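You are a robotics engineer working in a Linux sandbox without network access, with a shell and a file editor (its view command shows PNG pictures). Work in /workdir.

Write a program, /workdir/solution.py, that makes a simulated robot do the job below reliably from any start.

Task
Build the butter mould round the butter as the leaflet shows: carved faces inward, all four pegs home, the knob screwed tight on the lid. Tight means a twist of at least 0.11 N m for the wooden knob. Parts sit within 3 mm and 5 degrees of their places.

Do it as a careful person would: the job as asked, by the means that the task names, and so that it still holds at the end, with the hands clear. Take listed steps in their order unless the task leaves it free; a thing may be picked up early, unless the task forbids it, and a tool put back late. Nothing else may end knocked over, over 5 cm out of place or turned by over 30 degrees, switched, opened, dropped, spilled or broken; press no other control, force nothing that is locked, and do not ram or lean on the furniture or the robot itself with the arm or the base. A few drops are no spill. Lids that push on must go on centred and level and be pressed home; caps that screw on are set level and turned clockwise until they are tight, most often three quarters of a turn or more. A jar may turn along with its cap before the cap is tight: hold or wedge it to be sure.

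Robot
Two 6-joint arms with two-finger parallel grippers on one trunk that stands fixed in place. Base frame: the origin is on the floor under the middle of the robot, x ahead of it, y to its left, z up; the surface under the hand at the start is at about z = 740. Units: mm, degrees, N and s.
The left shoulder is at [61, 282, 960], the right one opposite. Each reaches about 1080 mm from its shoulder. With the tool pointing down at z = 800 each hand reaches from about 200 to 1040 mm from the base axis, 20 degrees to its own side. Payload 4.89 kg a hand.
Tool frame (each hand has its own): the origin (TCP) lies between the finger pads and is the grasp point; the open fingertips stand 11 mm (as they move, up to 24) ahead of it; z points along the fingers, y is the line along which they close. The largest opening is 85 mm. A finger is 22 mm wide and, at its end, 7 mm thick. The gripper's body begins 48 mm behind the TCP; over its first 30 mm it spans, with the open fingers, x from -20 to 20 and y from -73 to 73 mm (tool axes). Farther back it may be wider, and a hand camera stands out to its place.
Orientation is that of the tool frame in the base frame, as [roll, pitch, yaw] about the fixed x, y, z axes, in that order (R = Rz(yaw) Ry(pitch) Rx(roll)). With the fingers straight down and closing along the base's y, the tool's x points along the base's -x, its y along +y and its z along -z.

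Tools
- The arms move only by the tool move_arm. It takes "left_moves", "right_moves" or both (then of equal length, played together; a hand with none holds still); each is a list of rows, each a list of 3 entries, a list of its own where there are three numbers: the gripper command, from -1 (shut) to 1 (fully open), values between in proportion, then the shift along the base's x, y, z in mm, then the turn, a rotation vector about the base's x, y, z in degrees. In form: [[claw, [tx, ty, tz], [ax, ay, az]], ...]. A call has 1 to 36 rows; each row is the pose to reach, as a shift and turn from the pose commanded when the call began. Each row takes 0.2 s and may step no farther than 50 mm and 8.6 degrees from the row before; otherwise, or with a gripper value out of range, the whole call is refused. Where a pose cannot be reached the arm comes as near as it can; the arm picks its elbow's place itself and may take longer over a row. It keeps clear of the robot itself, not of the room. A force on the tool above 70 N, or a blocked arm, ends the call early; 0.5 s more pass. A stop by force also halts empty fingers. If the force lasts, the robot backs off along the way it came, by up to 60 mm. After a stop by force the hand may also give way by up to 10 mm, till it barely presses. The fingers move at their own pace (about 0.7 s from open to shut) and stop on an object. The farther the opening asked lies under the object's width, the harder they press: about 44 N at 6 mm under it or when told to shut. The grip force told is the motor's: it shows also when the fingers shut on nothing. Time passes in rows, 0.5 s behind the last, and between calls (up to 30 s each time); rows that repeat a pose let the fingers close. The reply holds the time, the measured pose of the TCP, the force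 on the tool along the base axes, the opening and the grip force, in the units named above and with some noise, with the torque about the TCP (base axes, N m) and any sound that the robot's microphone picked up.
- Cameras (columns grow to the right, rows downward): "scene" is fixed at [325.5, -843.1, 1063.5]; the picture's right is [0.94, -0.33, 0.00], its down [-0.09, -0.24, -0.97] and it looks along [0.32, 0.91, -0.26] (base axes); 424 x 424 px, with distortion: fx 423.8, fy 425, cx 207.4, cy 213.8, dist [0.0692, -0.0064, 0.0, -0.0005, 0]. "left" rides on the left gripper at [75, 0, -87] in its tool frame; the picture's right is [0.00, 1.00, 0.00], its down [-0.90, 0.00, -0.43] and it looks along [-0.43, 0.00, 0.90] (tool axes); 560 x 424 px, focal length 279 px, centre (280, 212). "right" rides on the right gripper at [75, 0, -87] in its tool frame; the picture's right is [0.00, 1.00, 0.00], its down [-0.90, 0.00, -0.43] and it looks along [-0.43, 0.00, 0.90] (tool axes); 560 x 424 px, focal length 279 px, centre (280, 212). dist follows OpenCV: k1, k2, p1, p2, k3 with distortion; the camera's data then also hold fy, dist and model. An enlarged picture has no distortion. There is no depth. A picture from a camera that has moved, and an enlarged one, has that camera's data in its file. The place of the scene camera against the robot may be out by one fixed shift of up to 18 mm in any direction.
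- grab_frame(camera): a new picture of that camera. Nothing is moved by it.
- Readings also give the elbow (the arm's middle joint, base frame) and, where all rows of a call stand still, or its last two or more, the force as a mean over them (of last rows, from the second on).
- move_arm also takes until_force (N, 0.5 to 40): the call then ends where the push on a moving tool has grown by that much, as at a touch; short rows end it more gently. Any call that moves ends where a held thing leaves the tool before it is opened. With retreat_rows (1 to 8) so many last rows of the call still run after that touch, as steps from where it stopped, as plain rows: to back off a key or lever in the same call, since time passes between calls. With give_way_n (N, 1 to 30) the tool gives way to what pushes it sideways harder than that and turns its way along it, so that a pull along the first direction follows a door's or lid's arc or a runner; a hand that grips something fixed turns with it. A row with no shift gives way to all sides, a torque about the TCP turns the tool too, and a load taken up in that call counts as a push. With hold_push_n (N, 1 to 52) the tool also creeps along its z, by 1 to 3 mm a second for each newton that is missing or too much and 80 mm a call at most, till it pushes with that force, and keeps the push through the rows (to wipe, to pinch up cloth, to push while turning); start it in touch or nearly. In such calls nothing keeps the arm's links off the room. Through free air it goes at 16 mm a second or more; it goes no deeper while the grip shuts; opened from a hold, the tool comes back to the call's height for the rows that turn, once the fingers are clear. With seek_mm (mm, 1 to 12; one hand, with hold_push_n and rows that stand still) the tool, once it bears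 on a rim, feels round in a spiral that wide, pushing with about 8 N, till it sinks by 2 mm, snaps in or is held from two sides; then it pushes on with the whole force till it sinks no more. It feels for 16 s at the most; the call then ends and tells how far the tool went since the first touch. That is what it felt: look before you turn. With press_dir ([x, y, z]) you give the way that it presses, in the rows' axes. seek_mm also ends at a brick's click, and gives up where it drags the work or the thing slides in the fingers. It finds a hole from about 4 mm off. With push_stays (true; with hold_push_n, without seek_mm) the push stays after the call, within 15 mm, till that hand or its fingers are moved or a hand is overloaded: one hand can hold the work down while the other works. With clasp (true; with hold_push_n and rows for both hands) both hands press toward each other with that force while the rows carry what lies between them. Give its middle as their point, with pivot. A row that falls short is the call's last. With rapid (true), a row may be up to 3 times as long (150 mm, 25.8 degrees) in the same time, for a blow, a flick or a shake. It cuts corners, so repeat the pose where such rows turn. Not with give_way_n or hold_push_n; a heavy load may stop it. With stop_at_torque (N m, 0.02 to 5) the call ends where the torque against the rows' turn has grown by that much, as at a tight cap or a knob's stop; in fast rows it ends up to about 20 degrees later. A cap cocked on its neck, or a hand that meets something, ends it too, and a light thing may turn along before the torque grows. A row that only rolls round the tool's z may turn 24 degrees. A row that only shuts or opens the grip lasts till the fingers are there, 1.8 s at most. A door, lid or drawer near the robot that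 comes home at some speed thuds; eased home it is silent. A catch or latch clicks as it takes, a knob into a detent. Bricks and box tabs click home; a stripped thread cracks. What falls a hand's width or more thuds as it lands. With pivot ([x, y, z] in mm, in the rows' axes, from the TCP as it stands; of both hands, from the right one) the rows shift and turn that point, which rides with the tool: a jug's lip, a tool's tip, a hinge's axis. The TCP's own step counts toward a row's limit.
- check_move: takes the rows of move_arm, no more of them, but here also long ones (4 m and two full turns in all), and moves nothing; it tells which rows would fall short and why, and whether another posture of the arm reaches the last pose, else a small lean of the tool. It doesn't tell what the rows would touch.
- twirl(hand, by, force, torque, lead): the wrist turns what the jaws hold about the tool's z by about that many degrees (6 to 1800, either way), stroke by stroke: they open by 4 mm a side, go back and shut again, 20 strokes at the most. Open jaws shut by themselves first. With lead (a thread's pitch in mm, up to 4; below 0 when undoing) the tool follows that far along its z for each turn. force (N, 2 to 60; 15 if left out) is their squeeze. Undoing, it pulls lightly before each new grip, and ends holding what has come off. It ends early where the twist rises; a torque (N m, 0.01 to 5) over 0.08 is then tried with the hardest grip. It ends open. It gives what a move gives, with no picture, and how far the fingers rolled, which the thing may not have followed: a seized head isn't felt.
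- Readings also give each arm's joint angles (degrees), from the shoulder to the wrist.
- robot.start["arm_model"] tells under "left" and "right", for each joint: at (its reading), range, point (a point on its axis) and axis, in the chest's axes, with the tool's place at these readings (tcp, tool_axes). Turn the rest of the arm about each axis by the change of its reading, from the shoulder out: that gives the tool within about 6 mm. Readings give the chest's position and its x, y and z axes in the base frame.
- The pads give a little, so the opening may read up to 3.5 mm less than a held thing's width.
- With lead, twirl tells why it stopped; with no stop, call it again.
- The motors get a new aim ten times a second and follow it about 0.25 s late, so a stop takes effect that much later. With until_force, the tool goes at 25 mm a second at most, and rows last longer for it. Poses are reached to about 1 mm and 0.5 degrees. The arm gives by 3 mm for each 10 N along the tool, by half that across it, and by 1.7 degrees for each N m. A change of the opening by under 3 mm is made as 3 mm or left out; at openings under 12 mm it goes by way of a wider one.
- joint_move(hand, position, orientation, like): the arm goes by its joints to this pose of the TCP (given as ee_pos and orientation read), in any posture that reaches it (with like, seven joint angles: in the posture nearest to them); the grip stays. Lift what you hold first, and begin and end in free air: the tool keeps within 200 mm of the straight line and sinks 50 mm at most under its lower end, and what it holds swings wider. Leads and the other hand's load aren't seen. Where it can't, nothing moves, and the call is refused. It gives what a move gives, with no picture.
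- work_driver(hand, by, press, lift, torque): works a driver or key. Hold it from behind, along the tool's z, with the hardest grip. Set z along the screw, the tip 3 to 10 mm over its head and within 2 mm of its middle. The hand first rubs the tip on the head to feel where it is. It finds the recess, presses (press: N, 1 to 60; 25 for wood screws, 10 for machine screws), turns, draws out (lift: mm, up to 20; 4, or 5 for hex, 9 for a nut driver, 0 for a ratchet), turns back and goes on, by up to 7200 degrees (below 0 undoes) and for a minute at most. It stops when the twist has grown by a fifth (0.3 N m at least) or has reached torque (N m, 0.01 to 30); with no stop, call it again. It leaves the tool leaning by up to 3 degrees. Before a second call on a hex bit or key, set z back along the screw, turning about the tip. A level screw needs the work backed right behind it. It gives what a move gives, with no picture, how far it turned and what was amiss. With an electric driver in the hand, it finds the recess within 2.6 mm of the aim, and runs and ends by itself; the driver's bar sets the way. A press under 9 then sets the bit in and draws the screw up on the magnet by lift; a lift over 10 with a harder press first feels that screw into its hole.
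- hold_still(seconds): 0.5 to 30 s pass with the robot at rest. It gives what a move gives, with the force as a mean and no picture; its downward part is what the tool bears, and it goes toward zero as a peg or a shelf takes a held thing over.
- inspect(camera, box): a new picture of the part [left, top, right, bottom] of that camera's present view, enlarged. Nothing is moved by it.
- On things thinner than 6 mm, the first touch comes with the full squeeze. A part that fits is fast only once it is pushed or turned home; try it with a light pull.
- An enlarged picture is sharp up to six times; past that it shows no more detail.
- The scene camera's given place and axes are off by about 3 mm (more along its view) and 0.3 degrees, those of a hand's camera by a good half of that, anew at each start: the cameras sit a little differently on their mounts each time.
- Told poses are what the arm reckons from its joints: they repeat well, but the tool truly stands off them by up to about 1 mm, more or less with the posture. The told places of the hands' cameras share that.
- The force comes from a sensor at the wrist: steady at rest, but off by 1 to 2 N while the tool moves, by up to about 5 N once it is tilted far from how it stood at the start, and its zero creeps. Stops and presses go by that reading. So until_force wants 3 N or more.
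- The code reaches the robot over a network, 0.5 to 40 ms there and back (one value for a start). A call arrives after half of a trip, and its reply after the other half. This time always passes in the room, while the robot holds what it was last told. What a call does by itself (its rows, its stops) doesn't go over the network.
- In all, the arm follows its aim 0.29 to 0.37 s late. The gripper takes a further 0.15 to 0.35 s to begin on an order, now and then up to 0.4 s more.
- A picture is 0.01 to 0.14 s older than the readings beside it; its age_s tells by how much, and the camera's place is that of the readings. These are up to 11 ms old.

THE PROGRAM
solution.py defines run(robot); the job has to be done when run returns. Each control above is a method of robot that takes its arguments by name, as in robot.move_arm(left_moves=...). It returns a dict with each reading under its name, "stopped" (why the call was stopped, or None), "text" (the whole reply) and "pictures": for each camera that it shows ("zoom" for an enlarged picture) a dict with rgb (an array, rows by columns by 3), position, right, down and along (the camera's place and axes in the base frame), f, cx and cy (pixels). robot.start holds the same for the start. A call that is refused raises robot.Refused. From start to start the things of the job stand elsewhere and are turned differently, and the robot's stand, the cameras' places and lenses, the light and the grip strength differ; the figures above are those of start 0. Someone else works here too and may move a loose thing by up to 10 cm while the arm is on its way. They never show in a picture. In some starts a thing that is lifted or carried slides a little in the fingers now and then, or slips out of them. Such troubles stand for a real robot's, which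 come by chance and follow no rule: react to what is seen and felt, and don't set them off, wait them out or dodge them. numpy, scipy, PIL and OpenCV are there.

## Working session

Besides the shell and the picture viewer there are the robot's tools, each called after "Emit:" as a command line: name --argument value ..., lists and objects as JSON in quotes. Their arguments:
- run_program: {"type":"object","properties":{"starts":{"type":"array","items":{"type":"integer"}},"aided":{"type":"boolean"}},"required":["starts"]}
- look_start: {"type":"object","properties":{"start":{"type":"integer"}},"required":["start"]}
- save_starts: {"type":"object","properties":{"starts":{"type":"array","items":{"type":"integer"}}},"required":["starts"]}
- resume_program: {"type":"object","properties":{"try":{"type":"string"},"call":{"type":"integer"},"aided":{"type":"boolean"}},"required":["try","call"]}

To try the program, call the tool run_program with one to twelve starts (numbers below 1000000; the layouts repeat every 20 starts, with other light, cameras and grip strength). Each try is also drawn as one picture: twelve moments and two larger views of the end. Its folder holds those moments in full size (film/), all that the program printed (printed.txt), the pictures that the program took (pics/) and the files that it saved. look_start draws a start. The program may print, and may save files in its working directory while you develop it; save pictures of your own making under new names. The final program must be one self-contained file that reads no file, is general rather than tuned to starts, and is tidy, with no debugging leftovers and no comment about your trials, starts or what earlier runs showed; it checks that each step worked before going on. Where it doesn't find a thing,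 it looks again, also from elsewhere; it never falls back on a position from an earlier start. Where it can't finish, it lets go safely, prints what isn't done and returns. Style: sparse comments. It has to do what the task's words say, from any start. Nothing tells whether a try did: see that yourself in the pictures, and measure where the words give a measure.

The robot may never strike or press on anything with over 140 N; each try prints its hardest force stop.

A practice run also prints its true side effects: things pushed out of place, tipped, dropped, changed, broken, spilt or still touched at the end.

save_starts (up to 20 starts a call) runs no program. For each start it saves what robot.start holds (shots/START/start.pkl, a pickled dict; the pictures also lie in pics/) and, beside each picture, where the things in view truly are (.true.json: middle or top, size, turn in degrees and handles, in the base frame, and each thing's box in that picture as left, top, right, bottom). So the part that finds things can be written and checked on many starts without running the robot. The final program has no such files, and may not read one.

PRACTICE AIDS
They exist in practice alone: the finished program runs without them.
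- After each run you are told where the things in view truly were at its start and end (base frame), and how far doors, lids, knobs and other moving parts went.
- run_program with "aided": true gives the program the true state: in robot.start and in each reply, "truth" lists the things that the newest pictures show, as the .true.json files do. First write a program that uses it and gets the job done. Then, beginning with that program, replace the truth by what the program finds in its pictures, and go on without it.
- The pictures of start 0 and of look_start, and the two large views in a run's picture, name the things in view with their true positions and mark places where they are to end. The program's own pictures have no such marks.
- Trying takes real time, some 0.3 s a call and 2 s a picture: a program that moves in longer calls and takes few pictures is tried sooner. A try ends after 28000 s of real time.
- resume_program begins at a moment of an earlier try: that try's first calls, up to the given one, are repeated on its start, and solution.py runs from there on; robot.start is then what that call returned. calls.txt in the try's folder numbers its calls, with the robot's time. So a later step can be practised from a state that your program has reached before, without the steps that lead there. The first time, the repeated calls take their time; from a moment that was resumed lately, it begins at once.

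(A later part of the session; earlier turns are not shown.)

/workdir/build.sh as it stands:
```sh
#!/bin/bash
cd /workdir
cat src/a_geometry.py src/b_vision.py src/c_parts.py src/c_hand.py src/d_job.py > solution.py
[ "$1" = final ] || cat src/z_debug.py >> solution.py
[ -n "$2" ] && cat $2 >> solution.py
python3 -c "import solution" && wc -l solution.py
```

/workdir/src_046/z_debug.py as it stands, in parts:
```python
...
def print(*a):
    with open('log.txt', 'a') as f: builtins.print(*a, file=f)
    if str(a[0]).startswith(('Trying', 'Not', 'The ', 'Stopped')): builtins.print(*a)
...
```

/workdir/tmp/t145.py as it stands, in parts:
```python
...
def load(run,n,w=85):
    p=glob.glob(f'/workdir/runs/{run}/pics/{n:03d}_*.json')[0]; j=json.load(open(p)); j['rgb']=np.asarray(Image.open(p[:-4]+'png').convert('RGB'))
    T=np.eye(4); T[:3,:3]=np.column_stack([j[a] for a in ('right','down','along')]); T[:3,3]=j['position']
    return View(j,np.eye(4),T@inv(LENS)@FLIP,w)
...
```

```bash
cd /workdir; cat src/c_parts.py; cat tmp/x_probe.py; ls runs | tail -20; sed -n 60,110p runs/048_start155/calls.txt | cut -c1-260; cat runs/048_start155/printed.txt
```

```text
# ---------------------------------------------------------------- parts

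UPRIGHT, HALF_TURN = np.eye(4), pose(yaw=180)
TWO_WAYS, ALL_ROUND = (0, 180), range(0, 360, 30)
SLANTING, STEEPEST = 26.0, 63.0


class Grip:
    """The hand's pose on a part, the part's width there and how much wider the fingers open.

    A final grip may bring the part into the mould; any other only moves it to a better place.
    detours is how often the part has to be set down on the way from this grip to a new, final one.
    """

    def __init__(self, shape, frame, width, margin=16, cost=0, final=False):
        self.frame, self.width, self.margin, self.cost, self.final = frame, width, margin, cost, final
        self.standoff = carry(inv(frame), shape.corners)[:, 2].max() + 30
        wide = hand_points(width + margin)
        self.sweep = np.vstack([hand_points(width)] + [wide + (0, 0, back) for back in (0, 25, 50)])
        self.slanting = tilt_of(frame) > SLANTING
        self.detours = 4

    def suits(self, rest):
        """Whether the hand stays above the table with the part resting so."""
        return tilt_of(rest @ self.frame) < STEEPEST and carry(rest @ self.frame, self.sweep)[:, 2].min() > 0.2


def pinches(shape, spot, width, leans=(0,), depth=0.0, past=np.inf, **traits):
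    """Grips that close along the spot's y and lean about it to either side.

    The fingertips go depth beyond the spot, but their corners at most past beyond its yz plane.
    """
    grips = []
    for lean, spin in itertools.product(sorted({*leans, *np.negative(leans)}), TWO_WAYS):
        sine, cosine = np.abs(pose(pitch=lean)[[0, 2], 2])
        back = finger_reach(width) - min(depth, (past - 11 * cosine) / (sine + 1e-6))
        grips.append(Grip(shape, pose(yaw=spin) @ spot @ pose(pitch=lean) @ pose(z=back), width, **traits))
    return grips


class Kind:
    """A sort of part.

    At first it stands on one side of the robot, with its foot so high over the table. play is how far
    it may stray on the bed, lies are the ways it can rest on the table and turns those it fits in.
    Its twins are the further changes of pose after which it looks the same. bite is how far the fingers
    may shut under its width, and sure is the score that tells it from things like it.
    """

    def __init__(self, name, shape, count, side, foot, play, grips, lies=(UPRIGHT,), turns=TWO_WAYS,
                 reversible=False, bite=np.inf, sure=0.7):
        self.name, self.shape, self.count, self.side = name, shape, count, side
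        self.grips, self.turns, self.bite, self.sure = grips, turns, bite, sure
        self.stored = pose(z=TABLE + foot)
        self.play = np.array([play[0], play[1], 0, 0, 0, play[2]])
        self.round = turns is ALL_ROUND
        self.twins = [pose(yaw=yaw) for yaw in range(0, 180, 30 if self.round else 180)]
        self.twins += reversible * [pose(z=2 * shape.middle[2], pitch=180)]
        centred = [lie @ pose(*-shape.middle, spin) for lie in lies for spin in TWO_WAYS]
        self.rests = [raised(at, -carry(at, shape.corners)[:, 2].min()) for at in centred]
        for rest in 3 * self.rests:
            usable = [grip for grip in grips if grip.suits(rest)]
            fewest = min((0 if grip.final else grip.detours for grip in usable), default=4)
            for grip in usable:
                grip.detours = min(grip.detours, fewest + 1)


END_BOARD = Kind(
    "end board", END, 2, "right", 8, (1.5, 8, 2),
    pinches(END, pose(z=45, yaw=90), 16, (0, 12, 24), final=True)
    + pinches(END, pose(z=61, yaw=90), 16, (0, 20, 40), margin=12, cost=8, final=True)
    + pinches(END, pose(z=62), 56, (0, 30, 45, 60), depth=5, past=6.5, margin=14, cost=5)
    + pinches(END, pose(z=64), 56, (90,), depth=8, past=6.5, margin=14, cost=60)
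    + pinches(END, pose(-6, 50, 37.9, 90, 0, 90), 27.8, margin=14, cost=60)
    + pinches(END, pose(-6, -50, 37.9, 90, 0, 90), 27.8, margin=14, cost=60),
    lies=(UPRIGHT, pose(pitch=90)), reversible=True)
COLD_BUTTER = Kind(
    "butter", BUTTER, 1, "left", 4, (4, 4, 3),
    pinches(BUTTER, pose(z=22), 48, (0, 12, 24), final=True)
    + pinches(BUTTER, pose(z=27.5), 48, (45,), depth=4)
    + pinches(BUTTER, pose(z=27.5, roll=90), 51.8, (0, 45), depth=4),
    lies=(UPRIGHT, pose(pitch=90), pose(roll=90)), reversible=True, bite=2.8, sure=0.73)
CARVED_SIDE = Kind(
    "carved side", SIDE, 2, "left", 8, (6, 8, 3),
    pinches(SIDE, pose(-15, 0, 47), 16, (0, 12, 24), final=True)
    + pinches(SIDE, pose(-15, 0, 61), 16, (0, 20, 40), margin=12, cost=8, final=True)
    + pinches(SIDE, pose(87.25, 0, 32, 90), 21.5, (60,), past=2, margin=8, cost=40)
    + pinches(SIDE, pose(-87.25, 0, 32, 90), 21.5, (60,), past=2, margin=8, cost=40)
    + pinches(SIDE, pose(0, 5, 37.5, roll=90), 75, margin=10, cost=90)
    + pinches(SIDE, pose(0, -5, 37.5, roll=-90), 75, margin=10, cost=90),
    lies=(UPRIGHT, pose(roll=90)), turns=(0,), reversible=True, sure=SURE)
LOCKING_PEG = Kind(
    "peg", PEG, 4, "right", 7, (3, 3, 4),
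    pinches(PEG, pose(z=60.5), 11, final=True)
    + pinches(PEG, pose(z=63), 11, (12, 24), cost=1, final=True)
    + pinches(PEG, pose(z=63, yaw=90), 22, (0, 12, 24), margin=10, cost=4, final=True)
    + pinches(PEG, pose(z=67), 11, (35, 45, 55), past=9, margin=14, cost=8, final=True)
    + pinches(PEG, pose(z=48, yaw=90), 22, (35, 45, 55), past=4, margin=12, cost=8, final=True)
    + pinches(PEG, pose(z=62, yaw=90), 22, (45, 55), past=4, margin=12, cost=14, final=True)
    + pinches(PEG, pose(z=52), 11, (90, 125), depth=8, past=8, margin=12, cost=10)
    + pinches(PEG, pose(z=52, yaw=90), 22, (90, 125), depth=4, past=4, margin=12, cost=10)
    + pinches(PEG, pose(z=19, yaw=90), 7.4, (90, 125), depth=4, past=4, margin=14, cost=20)
    + pinches(PEG, pose(0, 4, 38.5, roll=90), 77, margin=8, cost=30)
    + pinches(PEG, pose(0, -4, 38.5, roll=-90), 77, margin=8, cost=30),
    lies=(pose(roll=90), pose(pitch=90)), sure=SURE)
MOULD_LID = Kind(
    "lid", LID, 1, "right", 0, (3, 3, 3),
    pinches(LID, pose(z=12.8), 54, final=True)
    + pinches(LID, pose(z=14), 54, (12,), cost=5, final=True)
    + pinches(LID, pose(z=11), 54, (45,), margin=12)
    + pinches(LID, pose(z=7.5), 54, (135,), margin=8)
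    + pinches(LID, pose(z=14, roll=180), 54, margin=8)
    + pinches(LID, pose(35, 0, 11.15, roll=90), 22.3, (0, 45), margin=12),
    lies=(UPRIGHT, pose(pitch=90), pose(roll=90), pose(roll=154.3)))
WOODEN_KNOB = Kind(
    "knob", KNOB, 1, "right", 0, (3, 3, 0),
    pinches(KNOB, pose(z=21), 35.5, final=True)
    + pinches(KNOB, pose(z=27.5), 35.5, (20, 35, 50), depth=6, margin=14)
    + pinches(KNOB, pose(z=27.5), 35.5, (75, 100), depth=6, margin=14, cost=60)
    + pinches(KNOB, pose(z=23), 35.5, (122, 135), depth=6, margin=14, cost=60),
    lies=(UPRIGHT, pose(pitch=75)), turns=ALL_ROUND, sure=0.66)
MIDDLE_GRIPS = pinches(SIDE, pose(z=47), 16, (0, 12, 24))


class Load:
    """A held part: its grip, its pose in the hand and where it was picked up."""

    def __init__(self, kind, grip, seat, source):
        self.kind, self.grip, self.seat, self.source = kind, grip, seat, source
        self.for_mould = False


class Piece:
    """A part that is on the bed, and its pose in the bed's frame."""

    def __init__(self, kind, at):
        self.kind, self.at = kind, at
        self.seen = False


class Trail:
    """What is known of the loose parts of one kind.

    leads are the poses they were seen in, room is the free room round them if it was surveyed,
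    haunts are places where one was lost, duds those where a close look showed none,
    and misses are the poses of the hand that failed to get one.
    """

    def __init__(self):
        self.leads, self.room = [], None
        self.haunts, self.duds, self.misses = [], [], []




class _Spy:
    def __init__(s, r): s._r = r; s.start = r.start; s.Refused = r.Refused
    def __getattr__(s, n):
        def call(**k):
            r = getattr(s._r, n)(**k)
            ex = [l for l in r['text'].split('\n') if not l.startswith(('left', 'chest', 'right_elbow', 'right_joint', 'right joints', 'right_wrist')) and l]
            if n not in ('grab_frame', 'inspect'): print(n, {a: b for a, b in k.items() if 'moves' not in a}, np.round(k.get('right_moves', [[0, [0], [0]]])[-1][1], 1), np.round(k.get('right_moves', [[0, [0], [0]]])[-1][2], 1), ' | '.join(ex).replace('right_', ''))
            return r
        return call
def _hand(robot, side='right'):
    h = Hand.__new__(Hand); h.robot, h.side, h.sign = robot, side, -1
    h.shoulder = np.array([60.0, -420.0, 960.0]); h.read(robot.start); h.aim, h.opening, h.load = h.at, 0, None
    return h
def run(robot):
    print(robot.start['right_ee_pos'], robot.start['right_force'], robot.start['right_grip_width'])
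    h = _hand(_Spy(robot))
    job = Job.__new__(Job); job.hand = h
    grip = WOODEN_KNOB.grips[0]
    h.load = Load(WOODEN_KNOB, grip, inv(grip.frame), None)
    level = (pose(z=TABLE + BASE_TOP + 55 + LID_TOP) @ grip.frame)[2, 3]
    print('level', level)
    job.screw_down(level)
    h.rise()
046_start148
046_start149
046_start150
046_start151
046_start152
046_start153
046_start154
047_start145
048_start145
048_start155
048_start156
048_start157
048_start158
048_start159
048_start160
048_start161
048_start162
048_start163
048_start165
048_start170
60 100.8 s move_arm
61 104.0 s move_arm
62 105.2 s move_arm
63 106.4 s move_arm
64 107.7 s move_arm
65 110.7 s move_arm
66 111.9 s move_arm
67 111.9 s grab_frame
68 113.3 s move_arm
69 117.1 s move_arm
70 119.1 s move_arm
71 119.1 s grab_frame
72 123.0 s move_arm
73 124.6 s move_arm
74 124.6 s inspect
75 126.4 s move_arm
76 127.6 s move_arm
77 130.0 s move_arm
78 132.4 s move_arm
79 133.6 s move_arm
80 134.8 s move_arm
81 136.3 s move_arm
82 139.1 s move_arm
83 139.1 s grab_frame
84 142.6 s move_arm
85 142.6 s grab_frame
86 146.1 s move_arm
87 146.1 s grab_frame
88 149.6 s move_arm
89 149.6 s grab_frame
90 154.5 s move_arm
91 156.1 s move_arm
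92 156.1 s inspect
93 157.9 s move_arm
94 159.1 s move_arm
95 161.6 s move_arm
96 163.0 s move_arm
97 164.2 s move_arm
98 165.4 s move_arm
99 166.9 s move_arm
100 171.9 s move_arm
101 175.1 s move_arm
102 175.2 s grab_frame
103 178.6 s move_arm
104 178.6 s grab_frame
105 182.1 s move_arm
106 182.1 s grab_frame
107 185.6 s move_arm
108 185.6 s grab_frame
109 191.0 s move_arm
110 196.5 s move_arm
Trying again: the fingers did not get round the butter
Trying again: the fingers did not get round the butter
Trying again: the fingers did not get round the butter
Trying again: the fingers did not get round the butter
Trying again: the fingers did not get round the butter
Trying again: the fingers did not get round the butter
Trying again: the fingers did not get round the butter
Trying again: the fingers did not get round the butter
Trying again: the fingers did not get round the butter
Stopped: the fingers did not get round the butter
Not in place: butter, side +1, side -1, peg +1 +1, peg +1 -1, peg -1 +1, peg -1 -1, lid, knob
```

```bash
cd /workdir; cat > tmp/x_probe3.py <<'EOF'


def run(robot):
    def show(tag, r):
        print(tag, r.get('t'), 'pos', np.round(r['left_ee_pos'], 1), 'w', r['left_grip_width'], 'f', r['left_finger_force'], 'F', r['left_force'], r['stopped'])
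    show('start', robot.start)
    print(robot.start['text'])
    r = robot.move_arm(left_moves=[[45.2 / 42.5 - 1, [0, 0, 0], [0, 0, 0]]])
    show('grip', r)
    print(r['text'])
    for k in range(3):
        show('hold', robot.hold_still(seconds=1))
    robot.grab_frame(camera='left')
EOF
./build.sh final tmp/x_probe3.py; grep -n -i "butter" runs/048_start155/*.txt | head -20; ls runs/048_start155
```

```text
1800 solution.py
runs/048_start155/printed.txt:1:Trying again: the fingers did not get round the butter
runs/048_start155/printed.txt:2:Trying again: the fingers did not get round the butter
runs/048_start155/printed.txt:3:Trying again: the fingers did not get round the butter
runs/048_start155/printed.txt:4:Trying again: the fingers did not get round the butter
runs/048_start155/printed.txt:5:Trying again: the fingers did not get round the butter
runs/048_start155/printed.txt:6:Trying again: the fingers did not get round the butter
runs/048_start155/printed.txt:7:Trying again: the fingers did not get round the butter
runs/048_start155/printed.txt:8:Trying again: the fingers did not get round the butter
runs/048_start155/printed.txt:9:Trying again: the fingers did not get round the butter
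runs/048_start155/printed.txt:10:Stopped: the fingers did not get round the butter
runs/048_start155/printed.txt:11:Not in place: butter, side +1, side -1, peg +1 +1, peg +1 -1, peg -1 +1, peg -1 -1, lid, knob
calls.txt
film
film.png
pics
printed.txt
solution.py
```

Emit:
resume_program --try "048_start155" --call 77

```text
start 155: the program ran to its end; ended at 137 s after 5 calls; force stops 0; side effects: bm butter broken; picture: runs/049_start155/film.png
truly, at the start (base frame, mm): marble bed middle [461.0, -42.0, 756.0], turned -75.0 degrees; end board middle [587.0, -283.0, 785.0], turned 7.0 degrees; carved side middle [716.0, 209.0, 785.0], turned -84.0 degrees; end board middle [642.0, -276.0, 785.0], turned 7.0 degrees; carved side middle [771.0, 215.0, 785.0], turned -84.0 degrees; locking peg middle [717.0, -244.0, 785.0], turned -92.0 degrees; locking peg middle [716.0, -292.0, 785.0], turned -92.0 degrees; locking peg middle [715.0, -340.0, 785.0], turned -92.0 degrees; locking peg middle [713.0, -388.0, 785.0], turned -92.0 degrees; cold butter middle [584.0, 245.0, 771.0], turned -76.0 degrees; mould lid middle [604.0, -533.0, 757.0], turned 179.0 degrees; wooden knob middle [740.0, -175.0, 759.0], turned 67.0 degrees; short draining stand middle [614.0, -280.0, 750.0], turned -83.0 degrees; peg block middle [715.0, -316.0, 760.0], turned -92.0 degrees; blue dish middle [584.0, 245.0, 746.0], turned -76.0 degrees; long draining stand middle [744.0, 212.0, 750.0], turned -84.0 degrees
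truly, at the end (base frame, mm): marble bed middle [461.0, -42.0, 756.0], turned -75.0 degrees; end board middle [444.0, 24.0, 800.0], turned 105.0 degrees; carved side middle [716.0, 209.0, 785.0], turned -84.0 degrees; end board middle [480.0, -107.0, 800.0], turned 106.0 degrees; carved side middle [771.0, 215.0, 785.0], turned -84.0 degrees; locking peg middle [717.0, -244.0, 785.0], turned -92.0 degrees; locking peg middle [716.0, -292.0, 785.0], turned -92.0 degrees; locking peg middle [715.0, -340.0, 785.0], turned -92.0 degrees; locking peg middle [713.0, -388.0, 785.0], turned -92.0 degrees; cold butter middle [584.0, 245.0, 771.0], turned -76.0 degrees; mould lid middle [604.0, -533.0, 757.0], turned 179.0 degrees; wooden knob middle [740.0, -175.0, 759.0], turned 67.0 degrees; blue dish middle [584.0, 245.0, 746.0], turned -76.0 degrees; long draining stand middle [744.0, 212.0, 750.0], turned -84.0 degrees; leaflet middle [946.0, 9.0, 873.0], turned -84.0 degrees; short draining stand middle [614.0, -280.0, 750.0], turned -83.0 degrees
start 130.0 pos [583.6 245.  787. ] w 64.2 f 0.1 F [0.0, -1.0, 0.3] None
t: 130.0
left_ee_pos: [583.6, 245.0, 787.0]
left_orientation: [-179.7, 0.1, 104.3]
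left_force: [0.0, -1.0, 0.3]
left_wrist_torque: [0.15, 0.01, 0.01]
left_grip_width: 64.2
left_finger_force: 0.1
left_joint angles: [4.3, 27.2, 0.0, 114.7, 141.7, 89.8, -71.4]
left_elbow: [253.2, 398.1, 1338.0]
right_ee_pos: [399.9, -480.0, 1079.8]
right_orientation: [179.9, 0.1, 179.9]
right_force: [-0.1, 0.0, -0.3]
right_wrist_torque: [0.01, -0.01, 0.0]
right_grip_width: 85.1
right_finger_force: 0.0
right_joint angles: [-33.0, -24.1, 0.0, 117.9, 93.8, 89.9, -32.9]
right_elbow: [-82.0, -319.9, 1347.9]
left joints allow a turn about the tool's z of: [100.0, -240.0]
chest position: [0.1, 0.0, 960.1]
chest axes: [[1.0, 0.0, 0.0], [0.0, 1.0, 0.0], [0.0, 0.0, 1.0]]
grip 132.4 pos [583.7 245.  787.3] w 44.8 f 0.0 F [0.4, -0.5, 0.0] stopped in row 1 (left hand): the held thing left the tool; the commanded pose is now the measured one
t: 132.4
left_ee_pos: [583.7, 245.0, 787.3]
left_orientation: [-179.7, 0.1, 104.3]
left_force: [0.4, -0.5, 0.0]
left_mean force: [0.31, -0.87, 0.41]
left_wrist_torque: [0.07, 0.07, 0.02]
left_grip_width: 44.8
left_finger_force: 0.0
left_joint angles: [4.3, 27.2, 0.0, 114.6, 141.6, 89.8, -71.4]
left_elbow: [253.2, 398.1, 1338.0]
right_ee_pos: [399.9, -480.0, 1079.8]
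right_orientation: [179.9, 0.1, 179.9]
right_force: [0.0, -0.1, -0.4]
right_mean force: [0.13, -0.02, -0.49]
right_wrist_torque: [0.02, -0.01, 0.0]
right_grip_width: 85.1
right_finger_force: 0.1
right_joint angles: [-33.0, -24.1, 0.0, 117.9, 93.8, 89.9, -32.9]
right_elbow: [-82.0, -319.9, 1347.9]
left joints allow a turn about the tool's z of: [100.0, -240.0]
chest position: [0.1, 0.0, 960.1]
chest axes: [[1.0, 0.0, 0.0], [0.0, 1.0, 0.0], [0.0, 0.0, 1.0]]
stopped in row 1 (left hand): the held thing left the tool; the commanded pose is now the measured one
hold 133.9 pos [583.8 245.  787.4] w 44.8 f 0.0 F [0.4, -0.8, -0.2] None
hold 135.4 pos [583.8 245.  787.4] w 44.8 f 0.0 F [0.2, -0.8, 0.0] None
hold 136.9 pos [583.8 245.  787.4] w 44.8 f 0.0 F [0.3, -0.5, 0.0] None
```

```bash
cd /workdir; ls shots | head -50; python3 - <<'EOF'
import json,glob
for f in sorted(glob.glob('shots/*/pics/*left*.true.json'))[:30]:
    d=json.load(open(f))
    items = d if isinstance(d,list) else d.get('things',d)
    for it in items:
        if 'butter' in str(it.get('name','')): print(f, it)
EOF
grep -n -B2 -A12 "^BUTTER" src/*.py | head -60; grep -h -i "butter" runs/*/log.txt | head -40
```

```text
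0
1
10
11
12
121
13
14
15
16
17
18
19
2
20
21
22
23
24
25
26
27
28
29
3
30
31
32
33
34
35
36
37
38
39
4
5
6
7
8
9
shots/0/pics/000_left.true.json {'name': 'cold butter', 'centre': [537.0, 343.0, 771.0], 'size': [113.0, 51.0, 55.0], 'yaw': -115.0, 'tilt': 0, 'foot_top_z': [744.0, 799.0], 'box': [275, 86, 368, 159]}
shots/1/pics/000_left.true.json {'name': 'cold butter', 'centre': [440.0, 276.0, 771.0], 'size': [113.0, 51.0, 55.0], 'yaw': -107.0, 'tilt': 0, 'foot_top_z': [744.0, 799.0], 'box': [280, 0, 391, 33]}
shots/10/pics/000_left.true.json {'name': 'cold butter', 'centre': [448.0, 159.0, 771.0], 'size': [113.0, 51.0, 55.0], 'yaw': -56.0, 'tilt': 0, 'foot_top_z': [744.0, 799.0], 'box': [269, 0, 391, 103]}
shots/11/pics/000_left.true.json {'name': 'cold butter', 'centre': [522.0, 226.0, 771.0], 'size': [113.0, 51.0, 55.0], 'yaw': -128.0, 'tilt': 0, 'foot_top_z': [744.0, 799.0], 'box': [332, 71, 437, 168]}
shots/12/pics/000_left.true.json {'name': 'cold butter', 'centre': [544.0, 157.0, 771.0], 'size': [113.0, 51.0, 55.0], 'yaw': -89.0, 'tilt': 0, 'foot_top_z': [744.0, 799.0], 'box': [299, 111, 395, 159]}
shots/121/pics/000_left.true.json {'name': 'cold butter', 'centre': [440.0, 276.0, 771.0], 'size': [113.0, 51.0, 55.0], 'yaw': -107.0, 'tilt': 0, 'foot_top_z': [744.0, 799.0], 'box': [334, 2, 468, 95]}
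shots/13/pics/000_left.true.json {'name': 'cold butter', 'centre': [508.0, 169.0, 771.0], 'size': [113.0, 51.0, 55.0], 'yaw': -77.0, 'tilt': 0, 'foot_top_z': [744.0, 799.0], 'box': [346, 66, 460, 136]}
shots/14/pics/000_left.true.json {'name': 'cold butter', 'centre': [462.0, 231.0, 771.0], 'size': [113.0, 51.0, 55.0], 'yaw': -117.0, 'tilt': 0, 'foot_top_z': [744.0, 799.0], 'box': [211, 8, 327, 111]}
shots/15/pics/000_left.true.json {'name': 'cold butter', 'centre': [584.0, 245.0, 771.0], 'size': [113.0, 51.0, 55.0], 'yaw': -76.0, 'tilt': 0, 'foot_top_z': [744.0, 799.0], 'box': [301, 140, 388, 198]}
shots/16/pics/000_left.true.json {'name': 'cold butter', 'centre': [517.0, 291.0, 771.0], 'size': [113.0, 51.0, 55.0], 'yaw': -84.0, 'tilt': 0, 'foot_top_z': [744.0, 799.0], 'box': [285, 70, 398, 134]}
shots/17/pics/000_left.true.json {'name': 'cold butter', 'centre': [496.0, 274.0, 771.0], 'size': [113.0, 51.0, 55.0], 'yaw': -72.0, 'tilt': 0, 'foot_top_z': [744.0, 799.0], 'box': [215, 0, 339, 79]}
shots/18/pics/000_left.true.json {'name': 'cold butter', 'centre': [459.0, 258.0, 771.0], 'size': [113.0, 51.0, 55.0], 'yaw': -84.0, 'tilt': 0, 'foot_top_z': [744.0, 799.0], 'box': [245, 0, 357, 21]}
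shots/19/pics/000_left.true.json {'name': 'cold butter', 'centre': [530.0, 256.0, 771.0], 'size': [113.0, 51.0, 55.0], 'yaw': -83.0, 'tilt': 0, 'foot_top_z': [744.0, 799.0], 'box': [288, 0, 422, 62]}
shots/2/pics/000_left.true.json {'name': 'cold butter', 'centre': [616.0, 227.0, 771.0], 'size': [113.0, 51.0, 55.0], 'yaw': -96.0, 'tilt': 0, 'foot_top_z': [744.0, 799.0], 'box': [266, 182, 354, 235]}
shots/20/pics/000_left.true.json {'name': 'cold butter', 'centre': [537.0, 344.0, 771.0], 'size': [113.0, 51.0, 55.0], 'yaw': -115.0, 'tilt': 0, 'foot_top_z': [744.0, 799.0], 'box': [254, 0, 373, 102]}
shots/21/pics/000_left.true.json {'name': 'cold butter', 'centre': [440.0, 276.0, 771.0], 'size': [113.0, 51.0, 55.0], 'yaw': -107.0, 'tilt': 0, 'foot_top_z': [744.0, 799.0], 'box': [323, 15, 435, 94]}
shots/22/pics/000_left.true.json {'name': 'cold butter', 'centre': [616.0, 227.0, 771.0], 'size': [113.0, 51.0, 55.0], 'yaw': -96.0, 'tilt': 0, 'foot_top_z': [744.0, 799.0], 'box': [282, 178, 373, 232]}
shots/23/pics/000_left.true.json {'name': 'cold butter', 'centre': [561.0, 194.0, 771.0], 'size': [113.0, 51.0, 55.0], 'yaw': -88.0, 'tilt': 0, 'foot_top_z': [744.0, 799.0], 'box': [160, 0, 288, 56]}
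shots/24/pics/000_left.true.json {'name': 'cold butter', 'centre': [409.0, 250.0, 771.0], 'size': [113.0, 51.0, 55.0], 'yaw': -78.0, 'tilt': 0, 'foot_top_z': [744.0, 799.0]}
shots/25/pics/000_left.true.json {'name': 'cold butter', 'centre': [628.0, 381.0, 771.0], 'size': [113.0, 51.0, 55.0], 'yaw': -88.0, 'tilt': 0, 'foot_top_z': [744.0, 799.0], 'box': [322, 153, 428, 206]}
shots/26/pics/000_left.true.json {'name': 'cold butter', 'centre': [486.0, 251.0, 771.0], 'size': [113.0, 51.0, 55.0], 'yaw': -121.0, 'tilt': 0, 'foot_top_z': [744.0, 799.0], 'box': [327, 45, 435, 139]}
shots/27/pics/000_left.true.json {'name': 'cold butter', 'centre': [558.0, 223.0, 771.0], 'size': [113.0, 51.0, 55.0], 'yaw': -90.0, 'tilt': 0, 'foot_top_z': [744.0, 799.0], 'box': [334, 66, 465, 123]}
shots/28/pics/000_left.true.json {'name': 'cold butter', 'centre': [512.0, 298.0, 771.0], 'size': [113.0, 51.0, 55.0], 'yaw': -95.0, 'tilt': 0, 'foot_top_z': [744.0, 799.0], 'box': [332, 96, 431, 146]}
shots/29/pics/000_left.true.json {'name': 'cold butter', 'centre': [488.0, 280.0, 771.0], 'size': [113.0, 51.0, 55.0], 'yaw': -104.0, 'tilt': 0, 'foot_top_z': [744.0, 799.0], 'box': [314, 75, 434, 149]}
shots/3/pics/000_left.true.json {'name': 'cold butter', 'centre': [561.0, 194.0, 771.0], 'size': [113.0, 51.0, 55.0], 'yaw': -88.0, 'tilt': 0, 'foot_top_z': [744.0, 799.0], 'box': [273, 97, 388, 155]}
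shots/30/pics/000_left.true.json {'name': 'cold butter', 'centre': [448.0, 159.0, 771.0], 'size': [113.0, 51.0, 55.0], 'yaw': -56.0, 'tilt': 0, 'foot_top_z': [744.0, 799.0], 'box': [299, 0, 401, 95]}
shots/31/pics/000_left.true.json {'name': 'cold butter', 'centre': [522.0, 226.0, 771.0], 'size': [113.0, 51.0, 55.0], 'yaw': -128.0, 'tilt': 0, 'foot_top_z': [744.0, 799.0], 'box': [226, 0, 333, 76]}
shots/32/pics/000_left.true.json {'name': 'cold butter', 'centre': [544.0, 157.0, 771.0], 'size': [113.0, 51.0, 55.0], 'yaw': -89.0, 'tilt': 0, 'foot_top_z': [744.0, 799.0], 'box': [313, 111, 423, 163]}
shots/33/pics/000_left.true.json {'name': 'cold butter', 'centre': [508.0, 169.0, 771.0], 'size': [113.0, 51.0, 55.0], 'yaw': -77.0, 'tilt': 0, 'foot_top_z': [744.0, 799.0], 'box': [303, 72, 396, 132]}
shots/34/pics/000_left.true.json {'name': 'cold butter', 'centre': [462.0, 231.0, 771.0], 'size': [113.0, 51.0, 55.0], 'yaw': -117.0, 'tilt': 0, 'foot_top_z': [744.0, 799.0], 'box': [300, 30, 400, 115]}
src/a_geometry.py-242-     for x in both(SLOT_X) for y in both(8)])
src/a_geometry.py-243-CARVED_FACE = Shape("carving", [box(both(50), (-8, -7.99), (20, 55))], carving(pose(y=-8, z=37.5, roll=90)))
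src/a_geometry.py:244:BUTTER = Shape("butter", [rounded_box(both(56.7), both(25.6), (0, 55), 6)])
src/a_geometry.py-245-PEG = Shape(
src/a_geometry.py-246-    "walnut",
src/a_geometry.py-247-    [rounded_box(both(11), both(5.5), (SHANK, 77), 1.5),
src/a_geometry.py-248-     np.vstack([box(both(3.7), both(5.5), (9.5, SHANK)), box(both(2.4), both(3), [0])])])
src/a_geometry.py-249-LID = Shape(
src/a_geometry.py-250-    "wood",
src/a_geometry.py-251-    [np.vstack([box(both(59), both(27), (3, LID_TOP)), box(both(56), both(24), [0])]),
src/a_geometry.py-252-     turned([(4, LID_TOP), (4, 32.8), (2.8, 34)], 12)])
src/a_geometry.py-253-KNOB = Shape(
src/a_geometry.py-254-    "walnut",
src/a_geometry.py-255-    [turned([(11.2, 14), (17.2, 20), (17.9, 22), (17.9, 33), (16.6, 36.3), (13, 38)], 32),
src/a_geometry.py-256-     turned([(12, 0), (11.2, 14)], 24)])
> add_butter left t=112 call 68 real 397
    detect BUTTER 0.89/93@447,158 0.60/104@645,235 0.51/108@704,247
    fit BUTTER 0.92/88 d [ 0.  -1.1 -0.   0.   0.  -0.1] err [ 0.1 -0.2  0.5] yaw -0.4 tilt 0
    fit BUTTER 0.34/54 d [ 0.   0.   2.9 -0.  -0.  -0. ] err [-0.3 -0.   3. ] yaw -0.4 tilt 0
    fit BUTTER 0.54/59 d [ 0.2 -0.  -3.3 -0.  -1.4 -0. ] err [ 0.2  0.1 -3.2] yaw -0.4 tilt 0
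    fit BUTTER 0.92/72 d [0.4 1.  0.  0.  0.  0.3] err [-0.  -0.3  0. ] yaw -0.3 tilt 0
    end +1 [68.   0.6 -0.1] end -1 [-67.4   0.7  -0. ] butter [0.4 1.  0.3]
    fit BUTTER 0.94/72 d [0.1 0.  0.  0.  0.  0. ] err [-0.3 -0.1 -0. ] yaw -0.3 tilt 0
    end +1 [68.2  0.8 -0.2] end -1 [-67.3   0.7  -0. ] butter [0.5 1.1 0.4] side +1 [ 0.7 83.2  0.3]
    fit BUTTER 0.94/72 d [ 0.2 -0.  -0.   0.   0.  -0. ] err [ 0.3 -0.1 -0. ] yaw -0.3 tilt 0
    end +1 [68.3  0.8 -0.4] end -1 [-67.2   0.7  -0.1] butter [0.7 1.1 0.3] side +1 [ 0.2 60.   0.4]
    fit BUTTER 0.70/72 d [-0.1 -0.1  0.   0.   0.  -0. ] err [ 0.3 -0.3 -0. ] yaw -0.4 tilt 0
    end +1 [68.5 -0.5 -0.2] end -1 [-67.5  -0.6   0.4] butter [0.6 1.  0.3] side +1 [ 0.9 35.6  0.1]
    fit BUTTER 0.80/72 d [ 0.  -0.2  0.   0.   0.   0. ] err [ 0.1 -0.2  0. ] yaw -0.3 tilt 0
    end +1 [68.4 -0.7 -0.2] end -1 [-67.5  -0.6   0.4] butter [0.6 0.7 0.3] side +1 [ 0.7 35.6  0.1] side -1 [   1.8  -84.  -179.8]
    fit BUTTER 0.70/74 d [ 0.1 -0.1  0.   0.   0.   0. ] err [ 0.4 -0.3  0. ] yaw -0.3 tilt 0
    end +1 [68.5 -0.6  0.1] end -1 [-67.5  -0.7   0.2] butter [0.8 0.7 0.3] side +1 [ 1.  35.6  0.1] side -1 [  -0.4  -58.6 -179.5]
    fit BUTTER 0.81/82 d [ 0.   0.6  0.   0.   0.  -0.2] err [ 0.  -0.1  0. ] yaw -0.5 tilt 0
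    end +1 [68.5  0.7  0.1] end -1 [-67.7   0.6   0.1] butter [0.8 1.2 0.1] side +1 [ 1.1 36.7  0.1] side -1 [ -0.1 -35.3 180. ]
    fit BUTTER 0.92/73 d [-0.4 -0.3 -0.   0.   0.   0.1] err [-0.4  0.1  0. ] yaw -0.4 tilt 0
    end +1 [69.   0.5  0.1] end -1 [-68.    0.5   0. ] butter [0.4 0.9 0.2] side +1 [ 0.8 36.6  0.1] side -1 [  0.1 -36.4 179.9] peg +1 +1 [69.6 51.6 -0.3]
    fit BUTTER 0.93/72 d [ 0. -0.  0.  0.  0.  0.] err [-0.1  0.2  0. ] yaw -0.4 tilt 0
    end +1 [68.8  0.5 -0. ] end -1 [-68.1   1.    0.1] butter [0.4 0.9 0.2] side +1 [ 0.4 36.8 -0.1] side -1 [  0.  -36.3 179.8] peg +1 +1 [69.1 51.4 -0.6] peg -1 -1 [-67.9 -50.    0.1]
    fit BUTTER 0.92/72 d [-0.2  0.   0.   0.   0.   0. ] err [-0.3 -0.2  0. ] yaw -0.4 tilt 0
    end +1 [68.9  0.7  0. ] end -1 [-68.1   0.9  -0.1] butter [0.3 0.9 0.2] side +1 [ 0.7 36.9 -0. ] side -1 [ -0.4 -36.3 179.9] peg +1 +1 [69.5 51.5 -1.1] peg -1 -1 [-67.9 -50.    0.1] peg +1 -1 [ 68.9 -50.3  -0.4]
    fit BUTTER 0.93/73 d [-0.1 -0.   0.   0.   0.   0. ] err [-0.1 -0.   0. ] yaw -0.4 tilt 0
    end +1 [68.9  0.7 -0. ] end -1 [-68.1   0.7   0. ] butter [0.2 0.9 0.3] side +1 [ 0.5 36.9  0.1] side -1 [  -0.1  -36.6 -179.9] peg +1 +1 [69.7 51.9 -0.5] peg -1 -1 [-68.1 -50.5   0.2] peg +1 -1 [ 69.3 -50.5  -0.9] peg -1 +1 [-68.1  51.6   0.1]
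    fit BUTTER 0.00/0 d [ 0.  0.  0.  0.  0. -0.] err [-0.4 -0.   0. ] yaw -0.4 tilt 0
    fit BUTTER 0.00/0 d [ 0.  0.  0.  0.  0. -0.] err [-0.4 -0.   0. ] yaw -0.4 tilt 0
    end +1 [68.9  0.6  0.1] end -1 [-68.1   1.    0.2] butter [0.2 0.9 0.3] side +1 [ 0.6 36.9  0. ] side -1 [   0.2  -36.4 -179.9] peg +1 +1 [69.1 51.5 -0.2] peg -1 -1 [-67.9 -50.5   0.5] peg +1 -1 [ 69.  -50.4  -0.6] peg -1 +1 [-68.   51.5   0.2] lid [ 0.2  0.4 -0.2]
    fit BUTTER 0.00/0 d [ 0. -0.  0.  0.  0.  0.] err [-0.6  0.   0. ] yaw -0.3 tilt 0
    fit BUTTER 0.00/0 d [ 0. -0.  0.  0.  0.  0.] err [-0.6  0.   0. ] yaw -0.3 tilt 0
    end +1 [68.7 -1.3 -1. ] end -1 [-68.1   1.9  -0.6] butter [0.2 0.9 0.3] side +1 [ 1.3 37.5 -1.4] side -1 [ -0.4 -36.7 178.5] peg +1 +1 [70.3 50.5 -0.4] peg -1 -1 [-68.9 -49.9  -0.4] peg +1 -1 [ 67.7 -52.5  -1.2] peg -1 +1 [-67.1  53.   -0.3] lid [ 0.2  0.3 -0.5] knob [-0.3  0.4  0. ]
    fit BUTTER 0.00/0 d [ 0.  0.  0.  0.  0. -0.] err [-0.4  0.   0. ] yaw -0.4 tilt 0
    fit BUTTER 0.00/0 d [ 0.  0.  0.  0.  0. -0.] err [-0.4  0.   0. ] yaw -0.4 tilt 0
    end +1 [68.8 -1.3 -1.1] end -1 [-68.    0.1  -0.8] butter [0.2 0.9 0.3] side +1 [ 1.2 35.5  0. ] side -1 [ -0.5 -38.1 179.1] peg +1 +1 [70.5 49.6 -1.6] peg -1 -1 [-68.4 -51.3  -0.6] peg +1 -1 [ 68.  -52.7  -1. ] peg -1 +1 [-67.5  50.6  -0.3] lid [-0.1  0.2 -0.4] knob [-0.2  0.2  0. ]
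    fit BUTTER 0.00/0 d [-0.  0.  0.  0.  0.  0.] err [-0.4 -0.   0. ] yaw -0.4 tilt 0
    fit BUTTER 0.00/0 d [-0.  0.  0.  0.  0.  0.] err [-0.4 -0.   0. ] yaw -0.4 tilt 0
    end +1 [68.8  0.5 -0.4] end -1 [-68.1  -0.4  -0.6] butter [0.2 0.9 0.3] side +1 [ 1.  36.5  0.1] side -1 [ -0.4 -35.8 180. ] peg +1 +1 [69.6 51.4 -1.4] peg -1 -1 [-68.2 -50.4  -0.5] peg +1 -1 [ 68.3 -50.8  -1. ] peg -1 +1 [-67.8  51.5  -0.2] lid [ 0.1  0.1 -0.5] knob [-0.3  0.2  0. ]
> add_butter left t=105 call 67 real 378
```

```bash
cd /workdir; cat > tmp/x_probe3.py <<'EOF'


def run(robot):
    def show(tag, r):
        print(tag, r.get('t'), 'pos', np.round(r['left_ee_pos'], 1), 'w', r['left_grip_width'], 'f', r['left_finger_force'], 'F', r['left_force'], r['stopped'])
    show('start', robot.start)
    for w in (53, 52, 51, 50, 49, 48, 47.5, 47, 46.5, 46, 45.5):
        r = robot.move_arm(left_moves=[[w / 42.5 - 1, [0, 0, 0], [0, 0, 0]]])
        show('grip %.1f' % w, r)
        show('   hold', robot.hold_still(seconds=1))
        r = robot.move_arm(left_moves=[[64 / 42.5 - 1, [0, 0, 0], [0, 0, 0]]])
EOF
./build.sh final tmp/x_probe3.py
```

```text
1798 solution.py
```

Emit:
resume_program --try "048_start155" --call 77

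```text
start 155: the program ran to its end; ended at 175 s after 33 calls; force stops 0; side effects: bm butter broken; picture: runs/050_start155/film.png
truly, at the start (base frame, mm): marble bed middle [461.0, -42.0, 756.0], turned -75.0 degrees; end board middle [587.0, -283.0, 785.0], turned 7.0 degrees; carved side middle [716.0, 209.0, 785.0], turned -84.0 degrees; end board middle [642.0, -276.0, 785.0], turned 7.0 degrees; carved side middle [771.0, 215.0, 785.0], turned -84.0 degrees; locking peg middle [717.0, -244.0, 785.0], turned -92.0 degrees; locking peg middle [716.0, -292.0, 785.0], turned -92.0 degrees; locking peg middle [715.0, -340.0, 785.0], turned -92.0 degrees; locking peg middle [713.0, -388.0, 785.0], turned -92.0 degrees; cold butter middle [584.0, 245.0, 771.0], turned -76.0 degrees; mould lid middle [604.0, -533.0, 757.0], turned 179.0 degrees; wooden knob middle [740.0, -175.0, 759.0], turned 67.0 degrees; short draining stand middle [614.0, -280.0, 750.0], turned -83.0 degrees; peg block middle [715.0, -316.0, 760.0], turned -92.0 degrees; blue dish middle [584.0, 245.0, 746.0], turned -76.0 degrees; long draining stand middle [744.0, 212.0, 750.0], turned -84.0 degrees
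truly, at the end (base frame, mm): marble bed middle [461.0, -42.0, 756.0], turned -75.0 degrees; end board middle [444.0, 24.0, 800.0], turned 105.0 degrees; carved side middle [716.0, 209.0, 785.0], turned -84.0 degrees; end board middle [480.0, -107.0, 800.0], turned 106.0 degrees; carved side middle [771.0, 215.0, 785.0], turned -84.0 degrees; locking peg middle [717.0, -244.0, 785.0], turned -92.0 degrees; locking peg middle [716.0, -292.0, 785.0], turned -92.0 degrees; locking peg middle [715.0, -340.0, 785.0], turned -92.0 degrees; locking peg middle [713.0, -388.0, 785.0], turned -92.0 degrees; cold butter middle [584.0, 245.0, 771.0], turned -76.0 degrees; mould lid middle [604.0, -533.0, 757.0], turned 179.0 degrees; wooden knob middle [740.0, -175.0, 759.0], turned 67.0 degrees; blue dish middle [584.0, 245.0, 746.0], turned -76.0 degrees; long draining stand middle [744.0, 212.0, 750.0], turned -84.0 degrees; leaflet middle [946.0, 9.0, 873.0], turned -84.0 degrees; short draining stand middle [614.0, -280.0, 750.0], turned -83.0 degrees
start 130.0 pos [583.6 245.  787. ] w 64.2 f 0.1 F [0.0, -1.0, 0.3] None
grip 53.0 131.2 pos [583.7 245.  787. ] w 53.2 f 0.0 F [0.1, -1.1, 0.1] None
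   hold 132.8 pos [583.7 245.  787. ] w 53.2 f 0.0 F [0.1, -0.9, 0.2] None
grip 52.0 135.2 pos [583.7 245.  787. ] w 52.4 f 0.0 F [0.3, -0.9, 0.1] None
   hold 136.7 pos [583.7 245.  787. ] w 52.4 f 0.2 F [0.1, -1.0, 0.0] None
grip 51.0 139.2 pos [583.7 245.  787. ] w 51.3 f 0.0 F [0.1, -0.9, 0.2] None
   hold 140.7 pos [583.7 245.  787. ] w 51.3 f 0.0 F [0.0, -0.9, -0.1] None
grip 50.0 143.2 pos [583.7 245.  787. ] w 50.5 f 0.9 F [0.1, -0.5, 0.1] None
   hold 144.7 pos [583.7 245.  787. ] w 50.5 f 0.9 F [0.3, -0.5, 0.1] None
grip 49.0 147.1 pos [583.7 245.  787.1] w 48.3 f 5.6 F [0.2, -0.4, 0.1] None
   hold 148.6 pos [583.7 245.  787.1] w 48.3 f 5.3 F [-0.2, -0.9, 0.5] None
grip 48.0 151.8 pos [583.7 245.  787.4] w 47.5 f 0.1 F [0.2, -0.5, -0.3] stopped in row 1 (left hand): the held thing left the tool; the commanded pose is now the measured one
   hold 153.3 pos [583.6 245.  787.3] w 47.5 f 0.0 F [-0.1, -0.9, -0.4] None
grip 47.5 155.8 pos [583.7 245.  787.3] w 47.5 f 0.0 F [0.0, -0.8, -0.2] None
   hold 157.3 pos [583.7 245.  787.3] w 47.5 f 0.0 F [-0.2, -0.6, -0.4] None
grip 47.0 159.5 pos [583.6 245.  787.3] w 46.7 f 0.0 F [-0.1, -0.8, -0.3] None
   hold 161.1 pos [583.6 245.  787.3] w 46.7 f 0.0 F [-0.3, -0.9, -0.2] None
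grip 46.5 163.5 pos [583.7 245.  787.3] w 46.7 f 0.0 F [0.0, -0.8, -0.4] None
   hold 165.0 pos [583.7 245.  787.3] w 46.7 f 0.0 F [-0.1, -0.8, -0.2] None
grip 46.0 167.7 pos [583.7 245.  787.4] w 46.0 f 0.0 F [0.0, -0.7, -0.5] None
   hold 169.2 pos [583.7 245.  787.4] w 46.0 f 0.0 F [0.1, -0.8, -0.3] None
grip 45.5 171.8 pos [583.7 245.  787.3] w 46.0 f 0.6 F [0.2, -0.7, -0.5] None
   hold 173.4 pos [583.7 245.  787.3] w 46.0 f 0.5 F [0.2, -0.8, -0.5] None
```

```bash
cd /workdir; cat src/z_debug.py | head -100; grep -h -i -E "take|grip|width" runs/04[0-7]_*/log.txt | grep -i butter | head -40
```

```text
# ---- development hooks
import pickle, time, sys
import builtins
def print(*a):
    with open('log.txt', 'a') as f: builtins.print(*a, file=f)
    if str(a[0]).startswith(('Trying', 'Not', 'The ', 'Stopped')): builtins.print(*a)
np.set_printoptions(precision=1, suppress=True, linewidth=200)
_D = dict(n=0, view=None, truth=None, depth=0, t=0, calls=0, fits=[], t0=time.time())
_NAMES = {id(v): k for k, v in list(globals().items()) if isinstance(v, Shape)}
def _v6(T): return np.r_[T[:3, 3], yaw_of(T), tilt_of(T)]
def _flush():
    if _D['view'] is not None:
        pickle.dump(dict(_D['view'], fits=_D['fits']), open('v%03d.pkl' % _D['n'], 'wb'))
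    _D['fits'] = []
_view_of = Hand.view_of
def view_of(self, picture):
    _flush(); _D['n'] += 1
    _D['view'] = dict(pic={k: v for k, v in picture.items()}, mount=self.mount, hand=self.at, width=self.width, truth=_D['truth'], side=self.side)
    print('  view %d t=%.0f call %d %s at' % (_D['n'], _D['t'], _D['calls'], self.side), _v6(self.at), 'w', self.width, 'ff', self.squeeze, 'f %.0f' % picture['f'])
    return _view_of(self, picture)
Hand.view_of = view_of
_TN = dict(BED='marble bed', SLAB='marble bed', END='end board', SIDE='carved side', BUTTER='cold butter', PEG='locking peg', LID='mould lid', KNOB='wooden knob')
def _err(shape, at):
    c = carry(at, shape.middle); n = _NAMES.get(id(shape))
    tt = [t for t in _D['truth'] or [] if t['name'] == _TN.get(n)]
    if not tt: return ''
    t = min(tt, key=lambda t: norm(c - t['centre']))
    return 'err %s yaw %.1f tilt %s' % (c - t['centre'], wrap(yaw_of(at) - t['yaw'], 180), t['tilt'])
_fit = fit
def fit(view, shape, guess, span, others=(), frame=None, *a, **k):
    f = _fit(view, shape, guess, span, others, frame, *a, **k)
    if not _D['depth']:
        fr = guess if frame is None else frame
        d = inv(fr) @ f.at @ inv(guess) @ fr
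        print('    fit %-6s %.2f/%d d' % (_NAMES.get(id(shape)), f.score, f.count), np.r_[d[:3, 3], turn_of(d)], _err(shape, f.at))
        _D['fits'].append(dict(name=_NAMES.get(id(shape)), at=f.at, score=f.score, matches=f.matches, guess=guess, span=span, frame=frame, others=[(_NAMES.get(id(s)), T) for s, T in others], k=k))
    return f
_detect = detect
def detect(view, shape, *a, **k):
    _D['depth'] += 1
    fs = _detect(view, shape, *a, **k)
    _D['depth'] -= 1
    print('    detect', _NAMES.get(id(shape)), *['%.2f/%d@%d,%d' % (f.score, f.count, *f.at[:2, 3]) for f in fs])
    _D['fits'] += [dict(name=_NAMES.get(id(shape)), at=f.at, score=f.score, matches=f.matches, det=True) for f in fs]
    return fs
_cal = calibrate
def calibrate(v, f):
    m, b, e = _cal(v, f); print('    calib', m[:3, 3], turn_of(m).round(2).tolist(), _v6(b), 'rms %.2f' % e); return m, b, e
_feel = Hand.feel
def feel(self, target, force, *a, **k):
    r = _feel(self, target, force, *a, **k); print('    feel short %.1f' % r, 'STOP' if self.stopped else '', 'off', (self.at - target)[:3, 3], 'F', _D['F'][self.side], 'call', _D['calls']); return r
Hand.feel = feel
_grip = Hand.grip
def grip(self, o):
    _grip(self, o); print('    grip %.1f -> w %.1f ff %.1f' % (o, self.width, self.squeeze))
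Hand.grip = grip
def _wrapm(name):
    o = getattr(Job, name)
    def w(self, *a, **k):
        print('>', name, self.hand.side, *[x for x in a if isinstance(x, (int, str))], 't=%.0f call %d real %.0f' % (_D['t'], _D['calls'], time.time() - _D['t0']))
        r = o(self, *a, **k)
        if name == 'review': print('   ', *['%s %s' % (n, _v6(p.at)[[0, 1, 3]]) for n, p in self.pieces.items()])
        if name == 'survey': print('    leads', *['%s %s' % (_v6(at), _err(a[0].shape, at)) for at in self.trails[a[0]].leads])
        if name == 'choose': print('    plan %.0f' % r.cost, r.hand and r.hand.side, _v6(r.at), 'direct', r.direct, *(['grip', a[0].grips.index(r.grip), 'w', r.grip.width, 'lean %.0f' % tilt_of(r.grip.frame), 'tilt %.0f' % tilt_of(r.at @ r.grip.frame)] if r.hand else []))
        return r
    setattr(Job, name, w)
for _n in dir(Job):
    if _n.startswith('add_') or _n in ('push_side', 'thread_side', 'review', 'choose', 'survey', 'calibrate_camera', 'find_bed', 'close_sides', 'square_up', 'set_aside', 'leave'): _wrapm(_n)
_search = search
def search(views, shape, *a):
    fs = _search(views, shape, *a); print('    search', *['%.2f' % f.score for f in fs]); return fs
_put = Hand.put_down
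def put_down(self, at):
    print('    put down at', _v6(at), 'hand', _v6(at @ inv(self.load.seat))); _put(self, at)
Hand.put_down = put_down
class _Spy:
    def __init__(s, r): s._r = r; s.start = r.start; s.Refused = r.Refused
    def __getattr__(s, n):
        def call(**k):
            r = getattr(s._r, n)(**k); _D['calls'] += 1
            if r.get('pictures'): _D['truth'] = r.get('truth')
            if 't' in r: _D['t'] = r['t']
            if 'left_force' in r: _D['F'] = dict(left=r['left_force'], right=r['right_force'])
            ex = [l for l in r['text'].split('\n') if not l.startswith(('left', 'right', 'chest', 't:')) and 'as was asked' not in l and 'of its own' not in l and l]
            if ex and n not in ('grab_frame', 'inspect'): print('    !! call', _D['calls'], 't', _D['t'], n, ex, r.get('left_grip_width'), r.get('right_grip_width'))
            return r
        return call
_run = run
def run(robot):
    _D['truth'] = robot.start.get('truth')
    try: _run(_Spy(robot))
    finally:
        _flush(); print("real %.0f" % (time.time() - _D["t0"]))
```

```bash
cd /workdir; cat src/a_geometry.py | sed -n 1,120p
```

```text
"""Builds the butter mould: end boards, butter, carved sides, pegs, lid, knob.

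Parts are found and measured by fitting the edges of their models to hand-camera pictures.
Poses are 4 x 4 matrices in mm, angles are in degrees. A part's origin is the middle of its
foot. A hand's frame is its tool frame turned so that z is up when the fingers point down.
"""
import collections
import contextlib
import functools
import itertools

import cv2
import numpy as np
from scipy.optimize import least_squares
from scipy.spatial import ConvexHull
from scipy.spatial.transform import Rotation

TABLE = 740.0
FLIP = np.diag([-1.0, 1.0, -1.0, 1.0])
inv = np.linalg.inv
norm = np.linalg.norm


class Trouble(Exception):
    """A step did not work."""


class GiveUp(Exception):
    """A step did not work, and trying it again would not help."""


class Dropped(Trouble):
    """A part has left the fingers."""

    def __init__(self, kind, at):
        super().__init__("the %s slipped out of the fingers" % kind.name)
        self.kind, self.at = kind, at


# ---------------------------------------------------------------- geometry

def pose(x=0.0, y=0.0, z=0.0, yaw=0.0, pitch=0.0, roll=0.0):
    result = np.eye(4)
    result[:3, :3] = Rotation.from_euler("xyz", [roll, pitch, yaw], degrees=True).as_matrix()
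    result[:3, 3] = x, y, z
    return result


def nudge(step):
    """Poses from rows of a shift and a rotation vector."""
    step = np.asarray(step, float)
    result = np.zeros(step.shape[:-1] + (4, 4))
    result[..., :3, :3] = Rotation.from_rotvec(step[..., 3:], degrees=True).as_matrix()
    result[..., :3, 3] = step[..., :3]
    result[..., 3, 3] = 1
    return result


def carry(frame, points):
    return np.asarray(points, float) @ frame[:3, :3].T + frame[:3, 3]


def carry_all(frames, points):
    return points @ frames[:, :3, :3].transpose(0, 2, 1) + frames[:, None, :3, 3]


def raised(frame, height):
    return pose(z=height) @ frame


def yaw_of(frame):
    return np.degrees(np.arctan2(-frame[0, 1], frame[1, 1]))


def tilt_of(frame):
    return np.degrees(np.arccos(np.clip(frame[2, 2], -1, 1)))


def turn_of(frame):
    return Rotation.from_matrix(frame[:3, :3]).as_rotvec(degrees=True)


def wrap(angle, period=360.0):
    return (angle + period / 2) % period - period / 2


def apart(a, b):
    return norm(a[:2, 3] - b[:2, 3])


def alike(a, b):
    return norm((a - b)[:3, 3]) < 12 and norm(turn_of(a @ inv(b))) < 20


def box(xs, ys, zs):
    return np.array(list(itertools.product(xs, ys, zs)), float)


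def both(half):
    return -half, half


def rounded_box(xs, ys, zs, radius):
    directions = turned([(np.cos(angle), np.sin(angle)) for angle in np.radians(np.arange(-90, 91, 30))], 12)
    core = box(*[(low + radius, high - radius) for low, high in (xs, ys, zs)])
    return (core[:, None] + radius * directions).reshape(-1, 3)


def ring(rx, ry, count):
    angles = np.linspace(0, 2 * np.pi, count, endpoint=False)
    return np.column_stack([rx * np.cos(angles), ry * np.sin(angles)])


def turned(profile, count):
    return np.array([(x, y, z) for radius, z in profile for x, y in ring(radius, radius, count)])


def rectangle(xs, ys):
    return np.array([(xs[0], ys[0]), (xs[1], ys[0]), (xs[1], ys[1]), (xs[0], ys[1])], float)
```

```bash
cd /workdir; for f in runs/*/log.txt; do awk -v f=$f '/^> add_/{b=($2=="add_butter")} b&&/grip [0-9.]+ ->/{ if ($2<56) print f, $0}' $f; done | sed 's/runs\///; s/\/log.txt//' | column -c 200 | head -90
```

```text
bash: column: command not found
```

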